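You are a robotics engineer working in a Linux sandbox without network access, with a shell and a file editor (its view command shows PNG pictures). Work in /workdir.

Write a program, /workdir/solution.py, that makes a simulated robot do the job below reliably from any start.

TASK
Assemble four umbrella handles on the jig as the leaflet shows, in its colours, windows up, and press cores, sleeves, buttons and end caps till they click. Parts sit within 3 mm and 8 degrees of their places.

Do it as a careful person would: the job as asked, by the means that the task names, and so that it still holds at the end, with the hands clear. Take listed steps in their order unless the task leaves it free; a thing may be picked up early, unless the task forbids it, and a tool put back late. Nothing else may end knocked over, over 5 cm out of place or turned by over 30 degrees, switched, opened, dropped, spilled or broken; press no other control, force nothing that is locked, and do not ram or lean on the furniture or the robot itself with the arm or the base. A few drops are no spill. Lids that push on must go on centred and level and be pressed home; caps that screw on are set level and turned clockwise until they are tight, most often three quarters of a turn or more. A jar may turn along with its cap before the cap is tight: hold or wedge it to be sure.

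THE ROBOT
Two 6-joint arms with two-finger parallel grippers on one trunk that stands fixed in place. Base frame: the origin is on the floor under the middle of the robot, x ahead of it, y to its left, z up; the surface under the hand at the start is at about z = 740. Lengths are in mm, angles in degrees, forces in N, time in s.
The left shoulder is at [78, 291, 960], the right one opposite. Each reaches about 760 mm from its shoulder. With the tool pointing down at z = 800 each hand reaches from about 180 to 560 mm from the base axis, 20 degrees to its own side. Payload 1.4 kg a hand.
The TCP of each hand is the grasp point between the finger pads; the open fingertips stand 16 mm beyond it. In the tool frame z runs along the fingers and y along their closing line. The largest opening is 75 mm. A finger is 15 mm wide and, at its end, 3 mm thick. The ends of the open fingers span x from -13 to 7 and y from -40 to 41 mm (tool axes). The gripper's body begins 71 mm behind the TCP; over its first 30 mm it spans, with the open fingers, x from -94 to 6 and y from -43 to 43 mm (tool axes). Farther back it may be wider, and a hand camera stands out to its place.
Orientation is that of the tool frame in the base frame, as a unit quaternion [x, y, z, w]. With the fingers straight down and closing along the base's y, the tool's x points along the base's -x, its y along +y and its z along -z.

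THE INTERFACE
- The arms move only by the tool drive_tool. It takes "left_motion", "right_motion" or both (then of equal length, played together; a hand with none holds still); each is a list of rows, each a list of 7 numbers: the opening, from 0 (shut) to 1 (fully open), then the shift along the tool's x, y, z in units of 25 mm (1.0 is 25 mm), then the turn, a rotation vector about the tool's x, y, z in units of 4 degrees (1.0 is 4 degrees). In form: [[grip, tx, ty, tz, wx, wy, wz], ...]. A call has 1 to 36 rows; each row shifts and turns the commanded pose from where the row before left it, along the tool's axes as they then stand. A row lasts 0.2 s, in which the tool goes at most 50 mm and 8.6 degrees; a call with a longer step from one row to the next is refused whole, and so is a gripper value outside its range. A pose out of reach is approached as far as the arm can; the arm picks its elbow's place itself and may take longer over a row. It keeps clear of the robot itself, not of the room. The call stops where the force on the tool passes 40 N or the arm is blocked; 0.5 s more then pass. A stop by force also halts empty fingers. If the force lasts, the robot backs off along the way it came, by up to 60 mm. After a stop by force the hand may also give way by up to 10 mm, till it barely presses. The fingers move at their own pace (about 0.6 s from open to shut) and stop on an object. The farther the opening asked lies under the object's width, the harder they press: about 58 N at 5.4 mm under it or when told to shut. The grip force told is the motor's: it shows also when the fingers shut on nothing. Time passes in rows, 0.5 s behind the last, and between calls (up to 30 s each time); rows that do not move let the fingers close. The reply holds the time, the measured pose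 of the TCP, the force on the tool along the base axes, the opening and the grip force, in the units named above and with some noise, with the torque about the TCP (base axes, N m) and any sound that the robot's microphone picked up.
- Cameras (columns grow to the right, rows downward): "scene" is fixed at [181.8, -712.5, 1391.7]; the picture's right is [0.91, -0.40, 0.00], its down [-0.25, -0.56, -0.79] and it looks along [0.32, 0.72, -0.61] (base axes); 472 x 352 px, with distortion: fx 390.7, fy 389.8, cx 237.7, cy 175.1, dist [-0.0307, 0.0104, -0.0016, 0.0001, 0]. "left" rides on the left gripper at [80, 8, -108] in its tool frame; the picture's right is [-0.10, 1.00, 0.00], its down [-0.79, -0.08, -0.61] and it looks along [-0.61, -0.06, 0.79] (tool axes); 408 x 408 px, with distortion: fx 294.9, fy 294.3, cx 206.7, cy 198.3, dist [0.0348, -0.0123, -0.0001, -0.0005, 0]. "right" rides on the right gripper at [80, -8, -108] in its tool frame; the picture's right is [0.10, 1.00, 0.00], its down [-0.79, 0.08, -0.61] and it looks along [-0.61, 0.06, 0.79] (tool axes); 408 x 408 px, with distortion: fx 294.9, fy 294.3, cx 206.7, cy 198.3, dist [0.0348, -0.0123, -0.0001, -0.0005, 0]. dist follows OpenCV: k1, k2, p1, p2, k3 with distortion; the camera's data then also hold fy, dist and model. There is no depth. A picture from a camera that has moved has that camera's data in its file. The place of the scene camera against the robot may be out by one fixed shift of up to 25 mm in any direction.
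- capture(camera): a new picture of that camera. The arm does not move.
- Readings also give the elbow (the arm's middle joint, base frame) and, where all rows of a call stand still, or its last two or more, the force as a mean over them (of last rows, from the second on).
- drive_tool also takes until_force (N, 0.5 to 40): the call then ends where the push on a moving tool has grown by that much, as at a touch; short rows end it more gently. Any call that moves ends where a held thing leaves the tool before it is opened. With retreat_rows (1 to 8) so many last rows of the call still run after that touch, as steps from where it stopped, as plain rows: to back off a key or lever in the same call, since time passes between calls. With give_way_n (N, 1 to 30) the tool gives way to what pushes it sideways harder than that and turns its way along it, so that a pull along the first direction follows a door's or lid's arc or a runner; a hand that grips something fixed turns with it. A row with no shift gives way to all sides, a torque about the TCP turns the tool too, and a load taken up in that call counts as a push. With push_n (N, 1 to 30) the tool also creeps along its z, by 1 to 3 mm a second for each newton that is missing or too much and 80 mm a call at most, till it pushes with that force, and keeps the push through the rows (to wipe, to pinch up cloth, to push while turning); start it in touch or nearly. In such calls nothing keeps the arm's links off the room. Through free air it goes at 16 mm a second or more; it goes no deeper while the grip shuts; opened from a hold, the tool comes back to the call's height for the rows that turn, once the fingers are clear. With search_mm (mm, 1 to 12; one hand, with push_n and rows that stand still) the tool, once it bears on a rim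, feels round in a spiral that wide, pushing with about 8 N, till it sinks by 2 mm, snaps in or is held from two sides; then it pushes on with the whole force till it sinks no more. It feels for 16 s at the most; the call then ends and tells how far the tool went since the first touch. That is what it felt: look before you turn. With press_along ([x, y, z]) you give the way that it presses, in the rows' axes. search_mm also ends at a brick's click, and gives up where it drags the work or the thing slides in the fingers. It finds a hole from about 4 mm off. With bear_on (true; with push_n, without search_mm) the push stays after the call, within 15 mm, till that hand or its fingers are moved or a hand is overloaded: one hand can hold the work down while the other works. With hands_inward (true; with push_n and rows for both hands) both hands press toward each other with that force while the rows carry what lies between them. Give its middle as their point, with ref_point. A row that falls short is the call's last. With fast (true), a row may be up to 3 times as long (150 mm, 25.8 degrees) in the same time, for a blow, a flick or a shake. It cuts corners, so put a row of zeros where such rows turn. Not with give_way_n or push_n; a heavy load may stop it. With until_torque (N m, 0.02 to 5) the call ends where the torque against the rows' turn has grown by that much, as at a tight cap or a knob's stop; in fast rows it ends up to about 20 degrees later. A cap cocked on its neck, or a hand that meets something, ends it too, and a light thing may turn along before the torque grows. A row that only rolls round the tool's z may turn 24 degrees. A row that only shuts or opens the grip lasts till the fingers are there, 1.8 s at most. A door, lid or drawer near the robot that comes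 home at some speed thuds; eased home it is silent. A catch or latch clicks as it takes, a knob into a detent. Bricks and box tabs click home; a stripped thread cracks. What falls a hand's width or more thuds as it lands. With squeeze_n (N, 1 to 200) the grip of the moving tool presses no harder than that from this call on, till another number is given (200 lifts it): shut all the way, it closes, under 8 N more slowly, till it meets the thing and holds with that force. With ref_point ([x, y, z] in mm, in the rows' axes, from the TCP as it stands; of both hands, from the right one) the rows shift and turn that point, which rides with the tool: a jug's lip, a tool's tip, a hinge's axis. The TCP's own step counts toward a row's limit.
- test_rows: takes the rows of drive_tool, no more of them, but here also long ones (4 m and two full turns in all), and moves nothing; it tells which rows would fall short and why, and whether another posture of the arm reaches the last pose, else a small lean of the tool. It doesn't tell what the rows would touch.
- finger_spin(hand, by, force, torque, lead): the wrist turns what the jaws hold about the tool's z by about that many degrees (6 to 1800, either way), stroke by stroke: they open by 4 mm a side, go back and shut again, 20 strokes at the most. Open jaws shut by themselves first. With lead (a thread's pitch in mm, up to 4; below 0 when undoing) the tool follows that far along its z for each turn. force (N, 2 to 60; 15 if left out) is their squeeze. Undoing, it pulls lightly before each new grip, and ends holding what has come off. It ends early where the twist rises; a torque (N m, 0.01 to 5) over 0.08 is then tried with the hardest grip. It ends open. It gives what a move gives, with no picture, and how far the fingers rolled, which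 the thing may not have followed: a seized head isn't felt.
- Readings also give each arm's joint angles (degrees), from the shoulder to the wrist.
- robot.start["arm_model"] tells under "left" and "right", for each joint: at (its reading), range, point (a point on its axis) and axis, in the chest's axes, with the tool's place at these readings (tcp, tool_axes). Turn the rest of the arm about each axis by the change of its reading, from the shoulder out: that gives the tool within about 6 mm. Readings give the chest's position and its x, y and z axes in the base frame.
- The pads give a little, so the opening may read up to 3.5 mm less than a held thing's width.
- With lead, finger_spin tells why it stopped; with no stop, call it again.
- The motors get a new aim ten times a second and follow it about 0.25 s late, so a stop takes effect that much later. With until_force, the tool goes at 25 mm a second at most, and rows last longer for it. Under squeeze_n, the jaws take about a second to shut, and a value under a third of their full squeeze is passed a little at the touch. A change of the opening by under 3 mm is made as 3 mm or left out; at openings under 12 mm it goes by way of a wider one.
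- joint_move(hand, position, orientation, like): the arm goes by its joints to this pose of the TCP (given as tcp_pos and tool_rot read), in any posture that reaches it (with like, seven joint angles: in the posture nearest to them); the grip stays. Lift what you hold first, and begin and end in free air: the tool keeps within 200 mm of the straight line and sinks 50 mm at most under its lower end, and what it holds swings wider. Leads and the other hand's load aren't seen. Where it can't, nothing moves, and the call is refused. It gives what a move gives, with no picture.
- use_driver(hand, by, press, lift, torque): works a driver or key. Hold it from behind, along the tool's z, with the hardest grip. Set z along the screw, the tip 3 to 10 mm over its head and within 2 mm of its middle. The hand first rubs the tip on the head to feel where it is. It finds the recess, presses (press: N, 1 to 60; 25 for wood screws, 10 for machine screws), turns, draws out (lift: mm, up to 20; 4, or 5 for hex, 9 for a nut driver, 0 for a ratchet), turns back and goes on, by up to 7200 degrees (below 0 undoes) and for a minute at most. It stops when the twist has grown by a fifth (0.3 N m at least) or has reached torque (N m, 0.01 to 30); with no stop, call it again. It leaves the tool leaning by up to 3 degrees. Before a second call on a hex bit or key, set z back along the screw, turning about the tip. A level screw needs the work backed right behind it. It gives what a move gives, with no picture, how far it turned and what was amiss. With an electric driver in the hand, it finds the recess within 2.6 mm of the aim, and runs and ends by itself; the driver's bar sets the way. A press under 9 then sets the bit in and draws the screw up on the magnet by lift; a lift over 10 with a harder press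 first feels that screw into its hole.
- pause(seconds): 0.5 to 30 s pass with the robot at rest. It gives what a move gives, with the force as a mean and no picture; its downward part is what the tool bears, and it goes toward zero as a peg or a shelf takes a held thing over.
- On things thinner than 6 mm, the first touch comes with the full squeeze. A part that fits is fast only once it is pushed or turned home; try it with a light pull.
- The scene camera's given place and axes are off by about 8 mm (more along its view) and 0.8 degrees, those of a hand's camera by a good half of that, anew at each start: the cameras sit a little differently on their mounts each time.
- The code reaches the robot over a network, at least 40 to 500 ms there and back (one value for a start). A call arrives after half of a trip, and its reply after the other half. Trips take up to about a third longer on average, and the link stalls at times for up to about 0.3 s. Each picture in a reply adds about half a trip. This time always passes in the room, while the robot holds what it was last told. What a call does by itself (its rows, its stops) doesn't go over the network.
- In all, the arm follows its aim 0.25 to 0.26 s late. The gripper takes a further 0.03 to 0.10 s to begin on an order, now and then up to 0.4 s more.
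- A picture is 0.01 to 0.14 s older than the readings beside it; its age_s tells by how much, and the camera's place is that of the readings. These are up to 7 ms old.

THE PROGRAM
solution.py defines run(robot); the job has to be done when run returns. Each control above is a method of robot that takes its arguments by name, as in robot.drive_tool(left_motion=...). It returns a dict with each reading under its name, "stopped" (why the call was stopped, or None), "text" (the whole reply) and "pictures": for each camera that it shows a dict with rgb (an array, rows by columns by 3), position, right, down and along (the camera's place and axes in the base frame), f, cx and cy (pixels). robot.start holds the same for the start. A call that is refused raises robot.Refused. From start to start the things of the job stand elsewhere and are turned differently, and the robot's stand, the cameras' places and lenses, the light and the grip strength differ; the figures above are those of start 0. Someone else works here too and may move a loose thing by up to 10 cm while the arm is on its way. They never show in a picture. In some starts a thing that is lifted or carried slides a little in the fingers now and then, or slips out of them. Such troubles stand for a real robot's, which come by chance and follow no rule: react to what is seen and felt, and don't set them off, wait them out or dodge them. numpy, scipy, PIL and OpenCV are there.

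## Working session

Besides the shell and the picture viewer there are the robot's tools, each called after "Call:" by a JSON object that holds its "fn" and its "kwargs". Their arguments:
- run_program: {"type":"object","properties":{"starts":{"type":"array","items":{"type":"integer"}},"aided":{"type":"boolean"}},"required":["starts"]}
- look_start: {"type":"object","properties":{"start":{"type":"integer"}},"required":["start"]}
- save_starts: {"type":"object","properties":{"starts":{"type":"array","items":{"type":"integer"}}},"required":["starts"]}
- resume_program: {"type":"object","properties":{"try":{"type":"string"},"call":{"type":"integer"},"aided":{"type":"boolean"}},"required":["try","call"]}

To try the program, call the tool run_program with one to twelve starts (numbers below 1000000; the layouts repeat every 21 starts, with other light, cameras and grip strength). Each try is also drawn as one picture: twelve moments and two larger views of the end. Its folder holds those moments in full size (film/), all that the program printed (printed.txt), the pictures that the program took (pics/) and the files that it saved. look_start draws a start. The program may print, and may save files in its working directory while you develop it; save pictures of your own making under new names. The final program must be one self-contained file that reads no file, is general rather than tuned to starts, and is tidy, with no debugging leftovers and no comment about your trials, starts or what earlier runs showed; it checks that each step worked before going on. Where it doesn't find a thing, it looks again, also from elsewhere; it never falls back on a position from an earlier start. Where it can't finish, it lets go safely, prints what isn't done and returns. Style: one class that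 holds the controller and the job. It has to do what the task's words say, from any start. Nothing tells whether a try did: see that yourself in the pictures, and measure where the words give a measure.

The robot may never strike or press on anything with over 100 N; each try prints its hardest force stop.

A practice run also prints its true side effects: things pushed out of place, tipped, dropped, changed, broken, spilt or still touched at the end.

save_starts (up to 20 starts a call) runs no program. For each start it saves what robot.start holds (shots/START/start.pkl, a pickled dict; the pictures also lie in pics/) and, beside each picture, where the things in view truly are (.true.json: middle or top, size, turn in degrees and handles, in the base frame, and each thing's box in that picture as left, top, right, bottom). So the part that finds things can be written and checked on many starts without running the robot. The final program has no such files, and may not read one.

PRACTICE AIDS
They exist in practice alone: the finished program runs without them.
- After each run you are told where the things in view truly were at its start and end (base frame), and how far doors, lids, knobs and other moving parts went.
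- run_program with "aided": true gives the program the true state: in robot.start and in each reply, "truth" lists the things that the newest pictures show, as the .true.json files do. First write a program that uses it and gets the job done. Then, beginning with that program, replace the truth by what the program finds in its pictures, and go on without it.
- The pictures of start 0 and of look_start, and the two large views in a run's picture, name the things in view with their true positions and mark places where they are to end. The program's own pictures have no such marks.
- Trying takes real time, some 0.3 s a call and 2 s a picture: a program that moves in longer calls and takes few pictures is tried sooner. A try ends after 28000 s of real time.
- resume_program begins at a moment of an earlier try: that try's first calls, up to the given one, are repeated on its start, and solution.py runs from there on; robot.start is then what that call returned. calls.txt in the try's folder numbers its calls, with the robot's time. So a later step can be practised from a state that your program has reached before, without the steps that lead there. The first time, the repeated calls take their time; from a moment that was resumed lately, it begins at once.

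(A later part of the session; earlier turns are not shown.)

```bash
cd /workdir && cat src/c_models.py
```

```text
# ---------------------------------------------------------------------------------- the things

TABLE, PEG_HEIGHT, PITCH = 740., 781.8, 80.
PEGS = PITCH * np.array([1.5, .5, -.5, -1.5])
SCREWS = np.array(list(product((-64, -12.82), (-149.54, 149.54), [-33.85])))
SLEEVES = ('black', 'blue', 'pink', 'teal')
BUTTONS = ('red', 'white', 'black', 'yellow')


def finger_shape(gap):
    """The fingers' edges, and the hand as it hides things from its camera, in the tool's frame."""
    edges, solids = [], [block(-94, 7, -48, 48, -100, -64), block(-94, 7, -gap / 2 - 33, gap / 2 + 33, -72, -63.5)]
    for side in (-1, 1):
        def corners(*points):
            return [(x, side * (gap / 2 + y), z) for x, y, z in points]
        edges.append(path(corners((5.85, 2.83, 15.7), (6.05, 7.45, -11.17), (6.2, 17.88, -36.47)), step=2))
        edges.append(line(*corners((5.8, .1, 15.76), (5.8, 1.7, 15.76)), step=.5))
        if gap > 40:
            edges.append(path(corners((4, 0, 15.9), (-5, 0, 15.9), (-17.24, .04, 2.5), (-28.97, .8, -10.6),
                                      (-43.2, 1.8, -26.2))))
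        for cuts in (((16, -5, 2.8), (-11, -29.5, 7.5)), ((-11, -29.5, 7.5), (-56, -78, 28), (-64, -94, 28))):
            points = [(x, y, z) for z, back, thick in cuts for x in (back, 6) for y in (0, thick)]
            solids.append(np.array(corners(*points)))
    return shape(edges, solids)


def jig_shape():
    """The jig: a wall with labels on its top and four pegs on its face, on a plate with four screws."""
    half, thick, top, plate, front = 159.49, 17.33, 13.95, -33.85, -74.15
    collar, shoulder, peg, tip = 8.94, -13.95, 4.88, -24.31
    edges = [line((x, -half, z), (x, half, z), step=7, weight=weight)
             for x, z, weight in ((0, top, .5), (thick, top, .5), (front, plate, .5), (0, plate, .2))]
    edges += [path([(thick, y, top), (0, y, top), (0, y, plate), (front, y, plate)], step=4) for y in (-half, half)]
    edges += [arc(z, 4.28, y, x, count=10, weight=.5)[:, [2, 1, 0, 5, 4, 3, 6, 7]] for x, y, z in SCREWS]
    solids = [block(0, thick, -half, half, plate, top), block(front, thick, -half, half, plate - 8, plate)]
    for y in PEGS:
        edges += [rectangle(3.43, 14.97, y - 13.72, y + 13.72, top), rectangle(5.66, 12.74, y - 4.87, y + 4.87, top),
                  flanks((shoulder, y, 0), (0, y, 0), collar, step=3.3),
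                  flanks((tip, y, 0), (shoulder, y, 0), peg, step=3.3),
                  arc(shoulder, collar, y, count=14, weight=.5), arc(tip, 3.65, y, count=8, weight=.5)]
        solids += [drum(shoulder, 0, collar, y), drum(tip, shoulder, peg, y)]
    return shape(edges, solids)


def core_shape():
    """A core: a drum with a flat and the catch's slot on top, and a stem behind it."""
    front, back, tail, radius, rim, stem = 26.46, -1.96, -26.46, 16.76, 16.37, 5.68
    flat, flat_back, flat_front = 11.81, 2.45, 21.36
    edges = [flanks((back, 0, 0), (front - 1, 0, 0), radius, step=2), flanks((tail, 0, 0), (back, 0, 0), stem, step=2),
             arc(front, rim), arc(back, 16.66), arc(tail, stem, start=-80, end=80, count=7, weight=.6)]
    slot = [rectangle(7.84, 16.07, -12.35, 12.35, flat, step=2, weight=.7),
            rectangle(flat_back, flat_front, -12.64, 12.64, flat, step=2, weight=.4)]
    body = np.minimum(drum(flat_back, flat_front, radius), (np.inf, np.inf, flat))
    solids = [body, drum(back, flat_back, radius), drum(flat_front, front, rim), drum(tail, back, stem)]
    return marked(edges, slot, solids)


def sleeve_shape():
    """A sleeve: a tube with the button's window on top, and a boss for the cap behind it."""
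    front, back, tail, radius, brim, boss = 42., -35.6, -42., 18.85, 19.15, 8.55
    window_back, window_front, half = 17.25, 35.5, 6.8
    angle, sill = np.degrees(np.arcsin(half / radius)), np.sqrt(radius ** 2 - half ** 2)
    edges = [flanks((back + 2, 0, 0), (front - 1, 0, 0), 19.75, step=3.5), arc(front, 19.45),
             arc(back, brim, weight=.6), arc(tail, boss, count=20, weight=.6),
             flanks((tail, 0, 0), (back, 0, 0), boss, weight=.6)]
    window = [arc(x, radius, start=-.7 * angle, end=.7 * angle, count=8) for x in (window_back, window_front)]
    window += [line((window_back + 2, y, sill), (window_front - 2, y, sill), step=1.3) for y in (-half, half)]
    return marked(edges, window, [drum(back, front, brim), drum(tail, back, boss)])


def cap_shape():
    """An end cap: a thick disc."""
    front, back, rim, brim = 6.5, -5.8, 19.8, 19.
    edges = [flanks((back + 1, 0, 0), (front, 0, 0), 20., step=1.5),
             arc(front, rim, count=48), arc(back, brim, count=48)]
    return shape(edges, [np.vstack([drum(front, front, rim), drum(back, back, brim)])])


def ring_shape(radius):
    """A circle on the face of a cap; x points into the cap."""
    return shape([arc(0, radius, count=int(2.5 * radius))], [drum(1, 2, radius / 2)])


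def rounded_square(half, low, high, lower, upper):
    """Corners (y, z) of a square whose lower and upper corners are rounded."""
    corners, bends = [], ((half, high, upper), (half, low, lower), (-half, low, lower), (-half, high, upper))
    for quarter, (y, z, radius) in enumerate(bends):
        centre, angles = np.array([y, z]) - radius * np.sign([y, z]), np.radians(90 * quarter + 30 * np.arange(4))
        corners += list(centre + radius * np.c_[np.sin(angles), np.cos(angles)])
    return np.array(corners + corners[:1])


def catch_shape():
    """A catch: a square ring under a flat head that takes the button."""
    thick, long, wide, under, top, rib = 3.27, 8.63, 6.32, 9.97, 11.34, 12.7
    outer, inner = rounded_square(11.3, -12.86, 11.8, 8.38, 5.94), rounded_square(7.56, -9.58, 8.72, 4.92, 2)
    edges = [path([(x, y, z) for y, z in ring[:-1]], step=2.2, weight=weight)
             for x in (-thick, thick) for ring, weight in ((outer, 1), (inner, .6))]
    edges += [line((-long, y, rib), (long, y, rib), step=1.8) for y in (-wide, wide)]
    edges += [rectangle(-long, long, -wide, wide, under, step=1.8, weight=.7)]
    edges += [line((x, 1.8 - wide, top), (x, wide - 1.8, top), step=1.3, weight=.7) for x in (-long, long)]
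    solids = [np.array([(x, y, z) for x in (-thick, thick) for y, z in (*outer[i:i + 3], *inner[i:i + 3])])
              for i in range(0, 16, 2)]
    return shape(edges, solids + [block(-long, long, -wide, wide, under, top)])


def button_shape():
    """A button: a box with rounded edges."""
    radius = 1.4
    inner = np.array([8.16, 5.58, 4.15]) - radius
    corners, box = block(*np.c_[-inner, inner].ravel()), inner + .8 * radius
    edges = [flanks(a, b, radius, step=1.3)
             for a, b in product(corners, corners) if (a < b).sum() == (a != b).sum() == 1]
    return shape(edges, [block(*np.c_[-box, box].ravel())])


def tray_shape():
    """The holder with two rails; its frame is in the middle of its plate's top."""
    rail = 13.5, 37.7, -113.5, 113.5, 0, 7.8
    edges = [rectangle(-42.2, 42.2, -121.5, 121.5, 0, step=8), block_edges(*rail, step=8)]
    edges += [line((x, -113.5, z), (x, 113.5, z), step=8)
              for x, z in ((-29.4, 0), (-29.4, 12.5), (-24.3, 12.5), (-16.4, 12.5), (-11.6, 12.5), (-11.6, 0))]
    solids = [block(-42.2, 42.2, -121.5, 121.5, -10, 0), block(*rail), block(-29.4, -11.6, -113.5, 113.5, 0, 12.5)]
    return shape(edges, solids)


# ---------------------------------------------------------------------------------- grasps

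FINGER_CUTS = ((16, -5, 2.8), (12, -9, 3.5), (7, -13.5, 4.4), (1, -18.5, 5.4), (-7, -26, 6.8), (-16, -34, 9.5),
               (-26, -43, 13.7), (-38, -57, 18.5), (-54, -78, 23))      # z, x of the finger's back, its thickness
# Points on fingers, body, wrist and camera, in the tool's frame, each with the side that it opens to.
SKIN = np.array([(x, side * y, z, side) for z, back, thick in FINGER_CUTS
                 for x in np.linspace(back, 6.2, 3 if z > 10 else 5) for side in (-1, 1) for y in (0, thick)]
                + list(product((-94, -69, -44, -19, 7), (-46, -23, 0, 23, 46), [-68], [0]))
                + list(product((-94, -44, 7), (-46, 46), [-101], [0]))
                + list(product((-80, -8), (-32, 0, 32), (-135, -175), [0]))
                + [(x, y, z, 0) for x, z in ((62, -86), (96, -112), (112, -136), (35, -112))
                   for y in (-32, -11, 11, 32)], float)
LEANS = np.array([turn('z', yaw) @ turn('y', -pitch) @ turn('x', side) @ DOWN
                  for yaw in range(-120, 121, 10) for pitch in range(-18, 49, 6) for side in range(-36, 37, 9)])
PAD = shift(3.55, 0, -7)        # the tool's place from where its pads meet a round part


def hand_points(gap):
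    """Points on the hand's skin, in the tool's frame; one set for each gap."""
    return SKIN[:, :3] + np.multiply.outer(gap / 2, SKIN[:, 3:] * (0, 1, 0))


def headroom(poses):
    """The greatest height of a table over which camera, gripper and fingertips have room at tool poses."""
    corners = np.array([(100, 0, -116, 1), (-94, 0, -68, 1), (-78, 0, -54, 1), (-5, 0, 16, 1), (6, 0, 16, 1)])
    return (poses[..., 2, :] @ corners.T - (5, 15, 4, -.5, -.5)).min(-1)


def grasp_set(rows, symmetries):
    """Grasps from rows of the tool's pose on the part, the part's width there and a cost."""
    poses, widths, costs = map(np.array, zip(*rows))
    return Record(poses=poses, widths=widths, costs=costs, symmetries=symmetries)


def round_grasps(stations, width, best_pitch, most_pitch):
    """Grasps across a round part, best at the first station; a row ends with whether it can go on the jig so."""
    leans, pitches = range(-180, 180, 10), range(-24, most_pitch + 19, 6)
    for station, lean, pitch, flip in product(stations, leans, pitches, (0, 180)):
        pose = shift(station) @ turn('x', lean) @ turn('z', flip) @ turn('y', -pitch) @ DOWN @ PAD
        cost = ((pitch - best_pitch) / 18) ** 2 + abs(station - stations[0])
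        yield pose, width, cost, abs(lean) <= 30 and pitch <= most_pitch and station <= stations[0] and not flip


def pinch(rotation, point):
    """The tool's pose that puts the middle of the fingertips' lower edge at a point, and no corner below it."""
    slope = np.clip(-rotation[2, 0] / .35, -1, 1)
    position = point - apply(rotation, (.5 + 2.5 * slope, 0, 15 - 1.5 * abs(slope)))
    position[2] = point[2] - apply(rotation, [(-5, 0, 16), (6, 0, 16)])[:, 2].min()
    return shift(*position) @ rotation


def tips_on(tool, point):
    """The pose of a tool, turned as it is, that puts the lowest edge of its fingertips on a point."""
    return frame(tool[:3, :3], point) @ shift(np.clip(100 * tool[2, 0], -5, 5) - .5, 0, -16)


def small_grasps(level, sides):
    """Grasps of a catch or button: across y from above for the jig, and across any of the sides to move it."""
    for pitch in range(0, 36, 5):
        yield pinch(turn('y', -pitch) @ DOWN, np.array([0, 0, level])), sides[0][1], ((pitch - 12) / 15) ** 2, True
    angles, bites, asides = range(-180, 180, 6), (6, 3.5, 1), (0, -3, 3)
    for (base, width), angle, flip, bite, aside in product(sides, angles, (0, 180), bites, asides):
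        pose = base @ turn('z', flip) @ turn('y', -angle) @ DOWN @ shift(aside - .5, 0, bite - 16)
        yield pose, width, (6 - bite) ** 2 / 25 + aside ** 2 / 8, False


def rough_grasps(model, turns):
    """Grasps of a small part with the tool turned so against it, square or not, for tight places."""
    x, y, z = np.moveaxis(apply(inv(turns), np.vstack(model.solids + [model.edges[::3, :3]])), -1, 0)
    for bite, aside in product((6, 4, 2, 0, -3, -6), (0, -3, 3, -6, 6, -9)):
        def between(margin):
            return (z < bite + margin) & (x - aside < 5.5 + margin) & (x - aside > -5.5 - margin - .9 * (bite - z))
        low, high = (side * np.where(between(3), side * y, -20).max(1) for side in (-1, 1))
        share, span = between(-1.5).mean(1), sum(np.where(between(-1.5), side * y, -20).max(1) for side in (-1, 1))
        for row in np.flatnonzero((share > .2) & (span > .75 * (high - low))):
            cost = 5 + 6 * max(0, .55 - share[row]) + aside ** 2 / 20
            yield turns[row] @ shift(aside - .5, (low[row] + high[row]) / 2, bite - 16), high[row] - low[row], cost


# ---------------------------------------------------------------------------------- parts


def grounded(model, rotation):
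    """The pose of a shape that is turned so and stands on z = 0."""
    return shift(z=-apply(rotation, np.vstack(model.solids))[:, 2].min()) @ rotation


def underside(thing):
    return apply(thing.pose, np.vstack(thing.kind.shape.solids))[:, 2].min()


def in_handle(thing):
    """Whether a thing is a catch or button that sits in a handle, and not on the table or a holder."""
    return not thing.kind.round and thing.pose[2, 3] > PEG_HEIGHT + 4


def settled(thing):
    """The pose in which a catch or button comes to rest that was let go at a tilt."""
    kind, pose = thing.kind, thing.pose
    ups = [(rest @ symmetry)[2] for rest in kind.rests for symmetry in kind.grasps.symmetries]
    up = max(ups, key=lambda row: row[:3] @ pose[2, :3])
    rotation = pose[:3, :3] @ cv2.Rodrigues(np.cross(up[:3], pose[2, :3]))[0]
    return frame(rotation, (*pose[:2, 3], max(underside(thing), TABLE) + up[3]))


def fallen(pose):
    """Where to look for a part that has dropped from a pose."""
    return shift(z=TABLE + 10 - pose[2, 3]) @ pose


def alike(kind, pose, former):
    """Of the poses in which a part looks the same as in one, the nearest to a former pose."""
    turns = kind.grasps.symmetries
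    if kind.round:
        turns = [np.eye(4)] if kind.keyed or abs(pose[2, 0]) > .7 else [np.eye(4), turn('z', 180)]
    return max((pose @ symmetry for symmetry in turns), key=lambda pose: np.diag(inv(former) @ pose) @ (1, 1, 3, 0))


def part_kind(name, model, grasps, seat, symmetries, rests=(), tilts=(), leaning=(), patch=None, tightness=0., **facts):
    """A kind of part.

    It goes to its `seat` (from the peg's root) along `way`, `nose` first, with so much `play` to the sides and most
    easily a little `aside`.  It is clear of its mate `clear` before the seat, meets it at `entry`, is surely in it at
    `inside`, rides in high by `lift` and is let go at `short`.  It lies turned by one of `rests`, or `leaning` on a
    rail; let go at one of `tilts`, it rights itself.  Its `patch` shows its colour, with an `area` within bounds.
    A `keyed` kind has to be rolled right.  Parts of an `upset` kind may lie flat or the wrong way round.
    The greater its `tightness`, the more it counts that a grasp lets the wrist press hard.
    """
    rows = list(grasps)
    rests, leaning, tilts = ([grounded(model, rotation) for rotation in turns]
                             for turns in ([np.eye(4), *rests], leaning, [np.eye(4), *tilts]))
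    return Record(name=name, shape=model, seat=np.array(seat), rests=rests, leaning=leaning, tilts=tilts,
                  grasps=grasp_set([row[:3] for row in rows], symmetries),
                  fitting=grasp_set([row[:3] for row in rows if row[3]], symmetries),
                  patch=patch or model.solids, middle=patch[0].mean(0) if patch else np.zeros(3),
                  keyed=hasattr(model, 'mark'), upset=False, tightness=tightness, **facts)


def part_kinds():
    """The kinds of parts by their names, in the leaflet's order."""
    same, half = np.eye(4), turn('z', 180)
    pushed = partial(part_kind, way=np.array([1., 0, 0]), round=True, short=0., lift=0., contrast=(1., 1.),
                     play=(1.2, 1.2), tolerance=(2, .5, .5, 2, 1.5, 1.5), symmetries=[same])
    lowered = partial(part_kind, way=np.array([0., 0, -1]), round=False, aside=(0, 0), lift=0.)
    catch_sides = [(same, 22.5), (shift(z=10) @ turn('z', 90), 17.2)]
    button_sides = [(same, 11.2), (turn('z', 90), 16.3), (turn('x', 90), 8.4)]
    kinds = [
        pushed('core', core_shape(), round_grasps([9], 33.2, 25, 42), colours=['black'] * 4, area=(700, 2200),
               seat=(-41.8, 0, 0), nose=26.5, clear=20, entry=9, inside=5.8, aside=(0, .3)),
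        lowered('catch', catch_shape(), small_grasps(-1., catch_sides), colours=['beige'] * 4, area=(90, 750),
                seat=(-29.85, 0, 4.2), nose=13, clear=32, entry=21.3, inside=18.1, short=10.5,
                play=(.75, 2), tolerance=(.4, .9, 1.5, 3, 2, 1.5), contrast=(.7, 2.5),
                symmetries=[same, half], rests=[turn('y', 77), turn('x', 90)],
                tilts=[turn(axis, side * angle) for axis, angle in (('x', 15), ('y', 6)) for side in (-1, 1)]),
        pushed('sleeve', sleeve_shape(), round_grasps([-4], 39.3, 14, 42), colours=SLEEVES, area=(1300, 4300),
               seat=(-55.6, 0, 0), nose=42, clear=62, entry=30.2, inside=27, aside=(0, .8), lift=2.2),
        lowered('button', button_shape(), small_grasps(.3, button_sides), colours=BUTTONS, area=(55, 400),
                seat=(-29.5, 0, 21), nose=4.2, clear=16, entry=4., inside=2.6, short=0.,
                play=(1, 1), tolerance=(.5, .5, 1.2, 3, 3, 1.5), contrast=(.6, 3),
                symmetries=[same, half, turn('x', 180), turn('y', 180)], rests=[turn('x', 90), turn('y', 90)],
                leaning=[turn('x', 40), turn('y', 25), turn('y', 50)],
                tilts=[turn(axis, side * 22) for axis in 'xy' for side in (-1, 1)]),
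        pushed('cap', cap_shape(), round_grasps([-.5, -4.5, 4.5], 40, 30, 54), colours=['white'] * 4, area=(130, 800),
               seat=(-97.8, 0, 0), nose=6.5, clear=20, entry=6.5, inside=4.6, aside=(0, -.6), tightness=.5,
               symmetries=[turn('x', roll) for roll in (-20, -10, 10, 20, *range(-180, 180, 30))],
               patch=[np.vstack([arc(x, 20, start=-52, end=52, count=7)[:, :3] for x in (-4, 6)])])]
    return {kind.name: kind for kind in kinds}
```

```bash
cd /workdir && cat src/e_move.py && cat dev/ex.py && cat dev/wrap.py
```

```text
    # ------------------------------------------------------------------------------ moving and pushing

    def links(self, hand):
        """The angles of an arm's links."""
        arm = self.arms[hand]
        return arm.joints - flex(arm.command - arm.joints)

    def strain(self, hand, joints, force):
        """How far the commands have to lead the joints for the tool to push with a force, or with each of some."""
        pose, jacobian = forward(hand, joints + self.errors[self.arms[hand].span][OFFSET])
        return np.degrees(np.degrees(force @ pose[:3, :3] @ jacobian[:3]) / 1000 / STIFFNESS)

    def friction(self, hand, way=0.):
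        """How far the joints trail their commands as they turn one way (1) or the other (-1), or are at ease (0)."""
        arm = self.arms[hand]
        pose, jacobian = forward(hand, arm.joints)
        levers = -np.degrees(pose[2, :3] @ jacobian[:3])
        size = FRICTION + LEVER_FRICTION * levers + BEND_FRICTION * arm.joints + arm.drag[1]
        return LAG_AT_EASE[hand] + arm.drag[0] + way * size

    def note_lag(self, hand, way, excess):
        """Learns from the joints that have just turned and trailed by so much more than foreseen."""
        arm, excess = self.arms[hand], np.clip(excess, -.5, .5) * way
        arm.drag = np.clip(arm.drag + [.22 * excess * way, .1 * excess], [[-.6], [-.3]], [[.6], [.3]])

    def steer(self, hand, goals, pace):
        """Takes the links through joint angles: each command leads by the friction of the way its joint goes."""
        now, commands, way = self.links(hand), [], np.zeros(6)
        low, easy, high = self.friction(hand, np.array([[-1], [0], [1]]))
        lead = np.clip(self.arms[hand].command - now, low, high)
        for goal in goals:
            way = np.sign(goal - now) * (np.abs(goal - now) > .04)
            lag = easy + way * (high - easy) * (1 if pace < .5 else .6)
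            fresh = np.where(way, lag + flex(lag), lead)
            if pace < .5 and np.abs(fresh - lead).max() > .4:
                commands.append((now + .85 * fresh + .15 * lead, 1.))
            now, lead = np.where(way, goal, now), fresh
            commands.append((now + lead, pace))
        if self.drive({hand: commands}, 1):
            raise RuntimeError('the arm met something on its way')
        if FEELING < pace < .5:
            self.note_lag(hand, way, now - self.links(hand))

    def step(self, hand, steps):
        """Turns some links by a little."""
        arm, start, way = self.arms[hand], self.links(hand), np.sign(steps)
        lag = self.friction(hand, way) - way * EASE
        lag += .18 * np.clip(start + steps + flex(lag) - arm.joints, -1, 1)
        lag = np.where(way, lag, np.clip(arm.command - arm.joints, *self.friction(hand, np.array([[-.55], [.55]]))))
        command = start + steps + flex(lag) + lag
        if self.drive({hand: [(command + way * KICK, 1.), (command, 1.)]}):
            raise RuntimeError('the arm met something on its way')
        self.note_lag(hand, way, start + steps - self.links(hand))

    def route(self, hand, poses, step):
        """The joint angles along straight lines from where the tool is through these poses."""
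        points = [self.tool(hand)]
        for goal in poses:
            start = points[-1]
            way = untwist(inv(start) @ goal)
            count = int(max(norm(way[:3]), 3 * norm(way[3:])) / step + .99)
            points += [start @ twist(way * (i + 1) / count) for i in range(count)]
        goals, room = self.angles(hand, np.array(points[1:] or points))
        if room.min() < -8:
            raise RuntimeError('a pose is out of reach')
        return goals

    def move(self, hand, poses, pace=1.):
        """Moves the tool along straight lines."""
        self.steer(hand, self.route(hand, poses, 45 * pace), pace)

    def lowest(self, hand, pose):
        """The height of the lowest point of a hand and what it holds, at a tool pose."""
        arm = self.arms[hand]
        load = [apply(arm.grip, solid) for solid in arm.held.kind.shape.solids] if arm.held else []
        return apply(pose, np.vstack([hand_points(arm.gap)] + load))[:, 2].min()

    def above(self, hand, pose):
        """The pose raised over everything on the table, and drawn in as far as the arm's reach asks."""
        pose = shift(z=max(0, SAFE_HEIGHT - self.lowest(hand, pose))) @ pose
        inward = unit((base_of(hand) - pose)[:3, 3] * (1, 1, 0))
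        poses = np.array([shift(*inward * length) @ pose for length in range(0, 61, 5)])
        return poses[np.argmax(np.minimum(self.angles(hand, poses)[1], 0))]

    def travel(self, hand, goal):
        """Goes to a pose over the top of everything on the table, and well round the shoulder."""
        up, over = self.above(hand, self.tool(hand)), self.above(hand, goal)
        radials = [(pose @ (0, 0, -108, 1) - base_of(hand)[:, 3])[:3] * (1, 1, 0) for pose in (up, over)]
        first, last = (shift(*unit(radial) * max(0, 222 - norm(radial))) @ pose
                       for radial, pose in zip(radials, (up, over)))
        poses, ends = [up, first], self.angles(hand, np.array([first, last]))[0]
        self.arms[hand].drag[0] /= 2
        if self.arms[hand].adrift:
            self.move(hand, poses, .5)
            poses = []
            with suppress(self.robot.Refused):
                self.take_command(hand, ends[0])
        count = int(np.abs(ends[1] - ends[0]).max() / 7) + 1
        for part in np.arange(1, count) / count:
            pose = first @ inv(forward(hand, ends[0])[0]) @ forward(hand, ends[0] + part * (ends[1] - ends[0]))[0]
            pose[2, 3] = up[2, 3] + part * (over[2, 3] - up[2, 3])
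            poses.append(self.above(hand, pose))
        self.move(hand, poses + [last, over, goal])

    def lift_clear(self, hand):
        """Raises a hand over everything on the table; if the robot's body is in its way, outward or by its joints."""
        pose = self.above(hand, self.tool(hand))
        for goal in (pose, shift(*25 * unit((pose - base_of(hand))[:3, 3] * (1, 1, 0)) + (0, 0, 10)) @ pose):
            with suppress(RuntimeError):
                return self.move(hand, [goal], .4)
        return self.take_command(hand, inverse(hand, around(hand, *PARKED))[0])

    def park(self, hand):
        if norm((self.tool(hand) - around(hand, *PARKED))[:3, 3]) > 40:
            self.travel(hand, around(hand, *PARKED))

    def make_room(self, hand):
        """Parks the other hand."""
        self.park(HANDS[hand == 'left'])

    def settle(self, hand, goal, tolerance, point=np.eye(4), tries=6):
        """Brings a frame that rides with the tool to a goal, unless it is held up; gives the miss in tolerances.

        Each step turns only the joints that help more than they scatter.
        """
        arm, tolerance = self.arms[hand], np.array(tolerance, float)
        for attempt in range(tries + 1):
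            miss = untwist(inv(self.tool(hand) @ point) @ goal) / tolerance
            if norm(miss) < 1 or attempt == tries or norm((miss * tolerance)[:3]) > 16:
                return norm(miss)
            jacobian = adjoint(inv(point)) @ forward(hand, arm.joints)[1] / tolerance[:, None]
            options = []
            for chosen in np.array(list(product((0, 1), repeat=6))[1:]):
                slopes = jacobian * chosen
                steps = np.linalg.solve(slopes.T @ slopes + .05 * np.eye(6), slopes.T @ miss) * chosen
                options.append((norm(miss - slopes @ steps) ** 2 + .4 * norm(slopes * SCATTER) ** 2, steps))
            self.step(hand, min(options, key=lambda option: option[0])[1])

    def strongest(self, hand, joints, axes, slant):
        """The greatest push along the first of three axes, if it may slant by so much to spare the wrist."""
        angles = np.radians(np.arange(0, 360, 15))
        ways = np.c_[np.ones(len(angles)), slant * np.sin(angles), slant * np.cos(angles)] @ axes
        forces = ways * MOST_LAG / np.abs(self.strain(hand, joints, ways)).max(1, keepdims=True)
        force = forces[np.argmax(forces @ axes[0])]
        return force * min(1, MOST_FORCE / norm(force))

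    def neutral(self, hand):
        """The command that holds the arm where it is, with no push."""
        return self.links(hand) + self.friction(hand)

    def nudge(self, hand, axes, along, across):
        """Pushes lightly along the first of three axes while a side force goes round, so that an edge slips in."""
        joints = self.arms[hand].joints
        pose, jacobian = forward(hand, joints)
        steps = np.linalg.solve(jacobian, np.r_[axes[0] @ pose[:3, :3], 0, 0, 0])
        command = self.links(hand) + self.friction(hand, np.clip(steps / .05, -.8, .8) * (STIFFNESS > 50))
        angles = np.radians(np.arange(0, 361, 45))
        forces = [(along, across * np.sin(angle), across * np.cos(angle)) for angle in angles] + [(along, 0, 0)]
        self.drive({hand: [(command + self.strain(hand, joints, force @ axes), .5) for force in forces]})

    def press(self, hand, axes):
        """Pushes ever harder along the first of three axes till the part clicks; tells whether it did.

        At the wrist's limit the push slants, and the big joints are rocked to free them of their friction.
        """
        joints, start, command, clicks = self.arms[hand].joints, self.tool(hand), self.neutral(hand), self.clicks
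        straight, *slanted = (self.strongest(hand, joints, axes, slant) for slant in (0, .15, .3, .45))
        rocks = np.vstack([np.zeros(6), np.kron(np.eye(6)[:3], [[1], [-1]]) * FRICTION * 2, np.zeros(6)])
        sizes = np.r_[4, np.arange(10, norm(straight) - 1, 4)]
        steps = [(straight * size / norm(straight), rocks[:1]) for size in sizes]
        for force, leads in steps + [(force, rocks) for force in [straight] + slanted]:
            stop = self.drive({hand: [(command + self.strain(hand, joints, force) + lead, .6) for lead in leads]})
            if stop or self.clicks > clicks or norm(self.tool(hand)[:3, 3] - start[:3, 3]) > 16:
                break
        self.drive({hand: [(self.neutral(hand), 1.)]})
        return self.clicks > clicks

    def set_fingers(self, hand, opening):
        """Opens or shuts the fingers; gives the gap that they stop at."""
        self.arms[hand].opening = opening
        self.drive({hand: []}, 1)
        return self.arms[hand].gap
import sys;sys.path.insert(0,'/workdir/dev')
from dv import *
import traceback,resource
def quiet(): sys.stdout=open('out.txt','w',buffering=1)
class Abort(BaseException): pass
class Proxy:
    limit=2300
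    def __init__(s,r): s.r=r; s.n=0; s.start=r.start; s.Refused=r.Refused; s.truth=r.start.get('truth') or []; s.t=0; s.seen={}
    def __getattr__(s,k):
        f=getattr(s.r,k)
        def g(**a):
            s.n+=1
            if s.n>s.limit: raise Abort()
            r=f(**a); s.t=r.get('time_s',s.t)
            if k=='capture': s.truth=r.get('truth') or []; s.seen.update({t['name']:t for t in s.truth})
            else:
                ex=[l for l in r['text'].split('\n') if l and not l.startswith(('time_s','left_','right_','chest','truth','right joints allow','left joints allow','stops so far','head pan')) and 'hardest press' not in l]
                if ex: print('   [%d] REPLY'%s.n,' | '.join(ex)[:200])
            return r
        return g
def pd(P): return '(%.0f %.0f %.0f) yaw %.0f tilt %.0f'%(*P[:3,3],np.degrees(np.arctan2(P[1,0],P[0,0])),np.degrees(np.arccos(np.clip(P[2,2],-1,1))))
def td(t): return '%s %s %s s%.2f'%(t.colour,t.kind.name,pd(t.pose),t.score)
class X(Assembler):
    def __init__(s,robot):
        quiet(); s.last=None; Assembler.__init__(s,Proxy(robot)); pickle.dump(robot.start,open('start.pkl','wb')); s.resumed=False; s.slot=0; s.troubles=(RuntimeError,robot.Refused)
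    def save(s,name):
        d={k:v for k,v in s.__dict__.items() if k not in('robot','reply','last','view','troubles')}; d['_n']=s.robot.n
        pickle.dump(d,open('state_%04d.pkl'%s.robot.n,'wb')); print('== %s  call %d t %.0f cpu %.0f MB %d'%(name,s.robot.n,s.robot.t,time.process_time(),resource.getrusage(0).ru_maxrss//1024))
    @classmethod
    def restore(cls,robot,f):
        quiet(); s=cls.__new__(cls); s.last=None; d=load(f); s.robot=Proxy(robot); s.robot.n=d.pop('_n'); s.__dict__.update(d); s.resumed=True; s.troubles=(RuntimeError,robot.Refused)
        K=part_kinds()
        for a in s.arms.values(): a.__dict__.setdefault('owed',np.eye(4))
        for k in K: s.kinds[k].__dict__.update(K[k].__dict__)
        return s
    def keep(s,name,**k):
        v=s.view; a=s.arms[v.hand]
        pickle.dump(dict(tag=name,n=v.n,h=v.hand,gap=v.gap,c=v.command,q=v.joints,truth=s.robot.truth,pose=v.pose,camera=a.camera,jig=s.jig,grip=a.grip if a.held else None,held=a.held and a.held.kind.name,table=a.table.copy(),**k),open('looks.pkl','ab'))
    def near(s,th,r=45):
        T=sorted([t for t in s.robot.truth if t['name'].endswith(th.kind.name)],key=lambda t:norm(t['centre']-th.pose[:3,3]))
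        return ' | true %s (%.0f %.0f %.0f) yaw %s tilt %s'%(T[0]['name'],*T[0]['centre'],T[0].get('yaw'),T[0].get('tilt')) if T and norm(T[0]['centre']-th.pose[:3,3])<r else ' | no truth near'
    def off(s,h):
        a=s.arms[h]; o=s.offset(h,s.slot); return '%.1f (%.1f %.1f) r%s'%(o[0],*o[1],np.round(untwist(inv(s.jig)@s.tool(h)@a.grip)[3:],1))
    # ---- logged steps
    def look(s,h):
        s.view=Assembler.look(s,h); s.view.n=s.robot.n; s.keep('look'); return s.view
    def find_all(s):
        if s.resumed: return True
        r=Assembler.find_all(s); print('FIND_ALL',r); return r
    def clear_jig(s):
        if any(s.in_the_way(t.pose[:3,3]) for t in s.loose('catch')+s.loose('button')): s.save('clear')
        return Assembler.clear_jig(s)
    def fit_part(s,kind,slot):
        if not s.fitted(kind,slot): s.slot=slot; s.kind=kind; s.save('%s %d'%(kind.name,slot))
        return Assembler.fit_part(s,kind,slot)
    def persist(s,step,tries): return Assembler.persist(s,step,min(tries,14))
    def recover(s):
        print('   in',' < '.join(f.name for f in traceback.extract_tb(sys.exc_info()[2])[::-1] if 'prog.py' in f.filename),'call',s.robot.n); Assembler.recover(s)
    def find_jig(s,v):
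        r=Assembler.find_jig(s,v); print('   find_jig',v.hand,r,pd(s.jig)); return r
    def take_stock(s,views):
        pickle.dump(dict(calls=[v.n for v in views],errors=s.errors,doubt=s.doubt,arms={h:(a.camera,a.table) for h,a in s.arms.items()}),open('survey_%04d.pkl'%s.robot.n,'wb'))
        Assembler.take_stock(s,views); print('STOCK call',s.robot.n,'fixtures',[('tray '+pd(f.pose)) if len(f.shape.edges) else np.round(f.shape.solids[0].mean(0)).tolist() for f in s.fixtures])
        for t in s.loose(): print('     ',td(t))
    def inspect(s,th):
        t=td(th); n=s.robot.n; r=Assembler.inspect(s,th); print('  inspect[%d+%d] %s -> %s'%(n,s.robot.n-n,t,pd(th.pose)+' s%.2f'%th.score+s.near(th) if r else 'NONE'+s.near(th,130))); return r
    def feel_floor(s,th,v): z=th.pose[2,3]; Assembler.feel_floor(s,th,v); print('   floor %.2f'%(th.pose[2,3]-z))
    def press_button(s,h,th,slot):
        n=s.robot.n; r=Assembler.press_button(s,h,th,slot); print('  BUTTON[%d]'%n,r,th.slot); return r
    def revisit(s,th,slot): print('  REVISIT',td(th)); Assembler.revisit(s,th,slot)
    def poke(s,h,p):
        r=Assembler.poke(s,h,p); print('   poke',(s.tool(h)-tips_on(s.tool(h),p))[:3,3],s.near(Record(kind=s.kind,pose=shift(*p))),'at',p); return r
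    def shift_aside(s,th,slot,direct=None):
        print('  stage? %s direct %s'%(td(th),direct and '%s %.1f'%(direct.hand,direct.cost))); r=Assembler.shift_aside(s,th,slot,direct)
        if r: print('  STAGED',td(th),'call',s.robot.n)
        return r
    def pick(s,th,plan,exact):
        print('  pick[%d] %s cost %.1f w %.1f open %.1f'%(s.robot.n,plan.hand,plan.cost,plan.width,plan.opening),np.round(untwist(plan.grasp@DOWN),1),'tool',np.round(untwist(plan.start@plan.grasp@DOWN)[3:])); Assembler.pick(s,th,plan,exact)
    def mount(s,h,slot):
        print('  mount[%d]'%s.robot.n); th=s.arms[h].held; Assembler.mount(s,h,slot); print('  MOUNTED',th.kind.name,slot,'clicks',s.clicks)
    def enter(s,h,slot,b):
        r=Assembler.enter(s,h,slot,b); print('  entered[%d]'%s.robot.n,r); return r
    def settle(s,h,*a,**k):
        n=s.robot.n; r=Assembler.settle(s,h,*a,**k); print('   settle %.2f in %d'%(r,s.robot.n-n),untwist(inv(s.tool(h)@(a[2] if len(a)>2 else np.eye(4)))@a[0]) if r>2 else ''); return r
    def press(s,h,d):
        p=s.tool(h)[:3,3]; r=Assembler.press(s,h,d); print('  press[%d]'%s.robot.n,r,'of %.1f'%norm(s.strongest(h,s.arms[h].joints,d,0)),s.tool(h)[:3,3]-p); return r
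    def slide(s,h,slot,goal):
        o=s.off(h); r=Assembler.slide(s,h,slot,goal); print('   slide',o,'->',s.off(h)); return r
    def nudge(s,h,*a): Assembler.nudge(s,h,*a); print('   nudge',a[1:],s.off(h) if s.arms[h].held else '')
    def note_touch(s,h,e): print('   touch %.2f'%e); Assembler.note_touch(s,h,e)
    def locate(s,th,v):
        P=th.pose; q=Assembler.locate(s,th,v); print('   locate[%d] %s %s'%(v.n,th.kind.name,q if th.pose is not P or not q else 'hidden'),untwist(inv(P)@th.pose),s.near(th)); s.keep('loc',kind=th.kind.name,thing=th.pose); return q
    def check_grip(s,v):
        a=s.arms[v.hand]; P=a.first_grip; q=a.grip_quality; Assembler.check_grip(s,v); print('   grip[%d] gap %.1f Q %.2f'%(v.n,a.gap,2*a.grip_quality-q),untwist(inv(P)@a.grip),'' if P is a.first_grip else 'SLID'); s.keep('grip')
    def check_roll(s,a,v):
        P=a.grip; Assembler.check_roll(a,v)
        if P is not a.grip: print('   ROLL',untwist(inv(P)@a.grip)[3])
    def sight_jig(s,v,b=None):
        P=inv(v.pose)@s.jig; s.last=None; r=Assembler.sight_jig(s,v,b); print('   jig[%d]'%v.n,r,untwist(inv(P)@inv(v.pose)@s.jig)); s.keep('jig'); return r
    def check_catch(s,h,th,slot):
        try: return Assembler.check_catch(s,h,th,slot)
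        finally: print('  catch check[%d]'%s.robot.n,s.near(Record(kind=th.kind,pose=s.seat(th.kind,slot))))
def go(robot,resume=None,cls=X):
    s=cls.restore(robot,resume) if resume else cls(robot)
    try: s.assemble(); s.save('end')
    except Abort: print('ABORT')
    except Exception: traceback.print_exc(file=sys.stdout)
    for h,a in s.arms.items(): print('drag',h,a.drag.ravel())
import sys;sys.path.insert(0,'/workdir/dev')
from ex import *
def run(robot): go(robot)
```

```bash
cd /workdir && cat tmp/ov.sh tmp/lg.sh; ls runs/057_start50021 | head -60; bash tmp/lg.sh 057 50021 1 900 'settle|slide|nudge|jig\[|locate|grip\[' | head -120
```

```text
#!/bin/bash
for d in /workdir/runs/$1_start*; do s=${d##*start}; echo -n "## $s ($((s%21))): "; grep -E "^==|Trying|Not done|Stopped|ABORT|Trace|All four|STAGED|STOCK|NONE|REVISIT" $d/out.txt | awk '/^==/{printf "%s%s@%s ", substr($2,1,3), ($3=="call"?"":$3), ($3=="call"?$4:$5); next} /STAGED/{printf "S "; next} /STOCK/{printf "SURVEY "; next} /REVISIT/{printf "RE "; next} /NONE/{printf "NONE "; next} {sub(/Trying again: the /,""); printf "[%s] ", substr($0,1,26)}'; echo; done
#!/bin/bash
# run start from to [exclude regex]
awk -v a=$3 -v b=$4 '/^==/{n=($3=="call"?$4:$5)} n>=a&&n<b' /workdir/runs/$1_start$2/out.txt | grep -v -E "${5:-jig\[|^      }" | sed -E 's/ +/ /g; s/ t [0-9]+ cpu.*//; s/\| true [a-z ]*/T/' | cut -c1-170
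calls.txt
film
film.png
looks.pkl
out.txt
pics
printed.txt
solution.py
start.pkl
state_0077.pkl
state_0122.pkl
state_0198.pkl
state_0251.pkl
state_0286.pkl
state_0327.pkl
state_0361.pkl
state_0394.pkl
state_0420.pkl
state_0427.pkl
state_0438.pkl
state_0443.pkl
state_0477.pkl
state_0529.pkl
state_0550.pkl
state_0587.pkl
state_0654.pkl
state_0700.pkl
state_0749.pkl
state_0761.pkl
state_0814.pkl
state_0867.pkl
state_0920.pkl
state_0973.pkl
state_1026.pkl
state_1080.pkl
state_1134.pkl
state_1187.pkl
state_1240.pkl
state_1293.pkl
state_1346.pkl
state_1399.pkl
state_1453.pkl
state_1475.pkl
state_1547.pkl
state_1604.pkl
state_1673.pkl
state_1722.pkl
state_1762.pkl
state_1803.pkl
survey_0077.pkl
survey_0814.pkl
survey_0867.pkl
survey_0920.pkl
survey_0973.pkl
survey_1026.pkl
survey_1080.pkl
survey_1134.pkl
survey_1187.pkl
survey_1240.pkl
survey_1293.pkl
== clear call 77
 inspect[77+4] beige catch (573 2 753) yaw -50 tilt 1 s0.97 -> (574 3 753) yaw -48 tilt 2 s0.86 T(575 3 753) yaw -50.0 tilt 0
 stage? beige catch (574 3 753) yaw -48 tilt 2 s0.86 direct None
 pick[81] left cost 0.1 w 22.5 open 36.5 [ -4.6 0. 8.9 0. -30. 0. ] tool [-14. -28. -46.]
 STAGED beige catch (521 358 753) yaw 60 tilt 0 s0.86 call 100
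 inspect[100+4] beige catch (437 109 760) yaw 121 tilt 0 s0.97 -> (437 109 761) yaw 120 tilt 2 s0.87 T(437 109 761) yaw -59.0 tilt 0
 stage? beige catch (437 109 761) yaw 120 tilt 2 s0.87 direct None
 pick[104] left cost 0.0 w 17.2 open 31.2 [ 0. 7.8 16.3 -42.1 -42.1 -82.7] tool [ 14. -50. 27.]
 STAGED beige catch (551 441 753) yaw 165 tilt 0 s0.87 call 122
== core 0 call 122
 inspect[122+5] black core (304 -147 766) yaw -1 tilt 2 s0.89 -> (307 -147 766) yaw 1 tilt 3 s0.89 T(309 -147 767) yaw 180.0 tilt 90
 pick[127] left cost 0.7 w 33.2 open 47.2 [ 4.1 0. 6.1 0. -12. 0. ] tool [-1. -9. 1.]
 mount[138]
 entered[153] [0. 0.25]
 press[162] False of 20.5 [ 1.12 0.7 -0.37]
 entered[171] [0. 0.25]
 press[180] False of 20.5 [ 0.24 -0.46 -0.35]
 entered[188] [0. 0.25]
 [194] REPLY heard: snap
 press[195] True of 20.5 [ 1.72 -0.06 -0.25]
 MOUNTED core 0 clicks 1
== core 1 call 198
 inspect[198+5] black core (307 -272 767) yaw -0 tilt 2 s0.90 -> (307 -270 766) yaw -0 tilt 1 s0.85 T(309 -271 767) yaw -180.0 tilt 90
 pick[203] right cost 3.6 w 33.2 open 47.2 [ 4.1 -1.1 6. 10. -12. -1. ] tool [ 9. -12. -1.]
 mount[214]
 entered[240] [0. 0.25]
 [247] REPLY heard: snap
 press[248] True of 28.1 [ 1.6 -0.52 0.07]
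 MOUNTED core 1 clicks 2
== core 2 call 251
 inspect[251+4] black core (307 -335 766) yaw -1 tilt 1 s0.93 -> (309 -332 766) yaw -0 tilt 2 s0.92 T(309 -332 767) yaw 0.0 tilt 90
 pick[255] right cost 0.5 w 33.2 open 47.2 [ 4.1 0. 6.1 0. -12. 0. ] tool [ -2. -11. -0.]
 mount[265]
 entered[275] [0. 0.25]
 [282] REPLY heard: snap
 press[283] True of 25.9 [ 1.86 -0.77 0.24]
 MOUNTED core 2 clicks 3
== core 3 call 286
 inspect[286+4] black core (307 -209 766) yaw -0 tilt 1 s0.91 -> (308 -209 766) yaw -0 tilt 5 s0.93 T(309 -208 767) yaw 0.0 tilt 90
 pick[290] right cost 0.7 w 33.2 open 47.2 [ 4.1 0. 6.1 0. -12. 0. ] tool [ -5. -12. 0.]
 mount[302]
 entered[316] [0. 0.25]
 [323] REPLY heard: snap
 press[324] True of 23.4 [ 1.86 -0.45 -0.36]
 MOUNTED core 3 clicks 4
== catch 0 call 327
 inspect[327+5] beige catch (521 358 753) yaw 60 tilt 0 s0.86 -> (522 357 753) yaw 60 tilt 1 s0.85 T(522 358 753) yaw 60.0 tilt 0
 pick[332] left cost 0.0 w 22.5 open 36.5 [ -0.8 0. 15.8 0. -10. 0. ] tool [ 6. -8. 60.]
 mount[342]
 entered[356] [0. 0.]
 catch check[361] T(443 189 786) yaw 0.0 tilt 1
 MOUNTED catch 0 clicks 4
== catch 1 call 361
 inspect[361+4] beige catch (551 441 753) yaw 165 tilt 0 s0.87 -> (553 444 753) yaw 166 tilt 2 s0.83 T(553 445 753) yaw -15.0 tilt 0
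 pick[365] left cost 0.0 w 22.5 open 36.5 [ -1.3 0. 16. 0. -15. 0. ] tool [ -4. -16. -14.]
 mount[376]
 entered[389] [0. 0.]
 catch check[394] T(444 109 786) yaw 0.0 tilt 1
 MOUNTED catch 1 clicks 4
== catch 2 call 394
 inspect[394+5] beige catch (496 -202 746) yaw 26 tilt 75 s0.81 -> (497 -201 746) yaw 26 tilt 77 s0.79 T(498 -201 746) yaw -151.0 tilt 77
 stage? beige catch (497 -201 746) yaw 26 tilt 77 s0.79 direct None
 pick[399] right cost 6.6 w 22.5 open 36.5 [-12.1 0. 3.1 0. -78. 0. ] tool [-0. -1. 27.]
 STAGED beige catch (331 -451 748) yaw -33 tilt 77 s0.79 call 420
== catch 2 call 420
 inspect[420+4] beige catch (205 -165 753) yaw -126 tilt 2 s0.84 -> (208 -164 753) yaw -127 tilt 2 s0.63 T(206 -164 753) yaw -126.0 tilt 0
 stage? beige catch (208 -164 753) yaw -127 tilt 2 s0.63 direct None
 pick[424] right cost 0.2 w 17.2 open 31.2 [ 0. 6.3 17.8 -28.2 28.2 86.8] tool [ 12. 37. -35.]
 [425] REPLY right hand out of reach, approached as far as the arm can: row 12 (row 12: the arm would meet the robot's body; short by 5.0 mm and 5.0 degrees)
Trying again: the arm met something on its way
 in steer < move < travel < pick < shift_aside < fit_part < persist call 425
== catch 2 call 427
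 inspect[427+6] beige catch (208 -164 753) yaw -127 tilt 2 s0.63 -> (205 -164 753) yaw -127 tilt 2 s0.84 T(206 -164 753) yaw -126.0 tilt 0
 stage? beige catch (205 -164 753) yaw -127 tilt 2 s0.84 direct None
 pick[433] right cost 4.3 w 17.2 open 31.2 [ 0. 4.3 21.7 -14.1 14.1 89.2] tool [ 4. 18. -37.]
Trying again: the catch is not where it was seen
 in pick < shift_aside < fit_part < persist call 436
== catch 2 call 438
 [441] REPLY right hand out of reach, approached as far as the arm can: row 12 (row 12: the arm would meet the robot's body; short by 3.0 mm and 6.0 degrees)
Trying again: the arm met something on its way
 in steer < move < travel < look_at < find_again < inspect < fit_part < persist call 441
== catch 2 call 443
 inspect[443+13] beige catch (205 -164 753) yaw -127 tilt 2 s0.84 -> (215 -99 746) yaw -122 tilt 77 s0.74 T(215 -99 746) yaw -122.0 tilt 77
 stage? beige catch (215 -99 746) yaw -122 tilt 77 s0.74 direct None
 pick[456] right cost 3.7 w 22.5 open 36.5 [ 9.7 -0. 11.5 64.5 -0. 168. ] tool [-17. 32. 56.]
 STAGED beige catch (280 117 754) yaw -90 tilt 0 s0.74 call 477
== catch 2 call 477
 inspect[477+4] beige catch (280 117 754) yaw -90 tilt 0 s0.74 -> (282 119 753) yaw -90 tilt 0 s0.87 T(281 118 753) yaw -90.0 tilt 0
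 pick[481] left cost 0.0 w 22.5 open 36.5 [ -0.8 0. 15.8 0. -10. 0. ] tool [ -7. -8. -90.]
 mount[492]
 touch 0.13
 entered[524] [0. 0.25]
 catch check[529] T(445 30 786) yaw 0.0 tilt 0
 MOUNTED catch 2 clicks 4
== catch 3 call 529
 inspect[529+5] beige catch (331 -451 748) yaw -33 tilt 77 s0.79 -> (332 -451 747) yaw -33 tilt 76 s0.75 T(332 -451 746) yaw 148.0 tilt 77
 stage? beige catch (332 -451 747) yaw -33 tilt 76 s0.75 direct None
 pick[534] right cost 1.0 w 22.5 open 36.5 [-11.8 0. 9.2 0. -54. 0. ] tool [ 7. 22. -34.]
 STAGED beige catch (523 -427 753) yaw 30 tilt 0 s0.75 call 550
== catch 3 call 550
 inspect[550+4] beige catch (523 -427 753) yaw 30 tilt 0 s0.75 -> (527 -427 753) yaw 28 tilt 1 s0.86 T(527 -427 753) yaw -150.0 tilt 0
 pick[554] right cost 0.0 w 22.5 open 36.5 [ -0.8 0. 15.8 0. -10. 0. ] tool [ 2. -9. 28.]
 mount[564]
 touch 0.09
 entered[582] [0. 0.]
 catch check[587] T(445 -51 786) yaw -180.0 tilt 0
 MOUNTED catch 3 clicks 4
== sleeve 0 call 587
 inspect[587+5] black sleeve (280 246 769) yaw 4 tilt 1 s0.96 -> (281 245 770) yaw 1 tilt 2 s0.81 T(281 247 770) yaw -179.0 tilt 90
 pick[592] left cost 0.6 w 39.3 open 53.3 [-7.6 0. 7. 0. -0. 0. ] tool [2. 1. 1.]
 mount[603]
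 entered[636] [0. 1.]
 [650] REPLY heard: snap
 press[651] True of 20.6 [ 1.57 -1.53 0.13]
 MOUNTED sleeve 0 clicks 5
== sleeve 1 call 654
 inspect[654+4] blue sleeve (279 369 770) yaw 0 tilt 1 s1.05 -> (279 371 770) yaw 0 tilt 5 s1.04 T(279 371 771) yaw 91.0 tilt 90
 pick[658] left cost 0.7 w 39.3 open 53.3 [-7.6 0. 7. 0. -0. 0. ] tool [-5. 1. 0.]
 mount[671]
 [674] REPLY heard: thud
```

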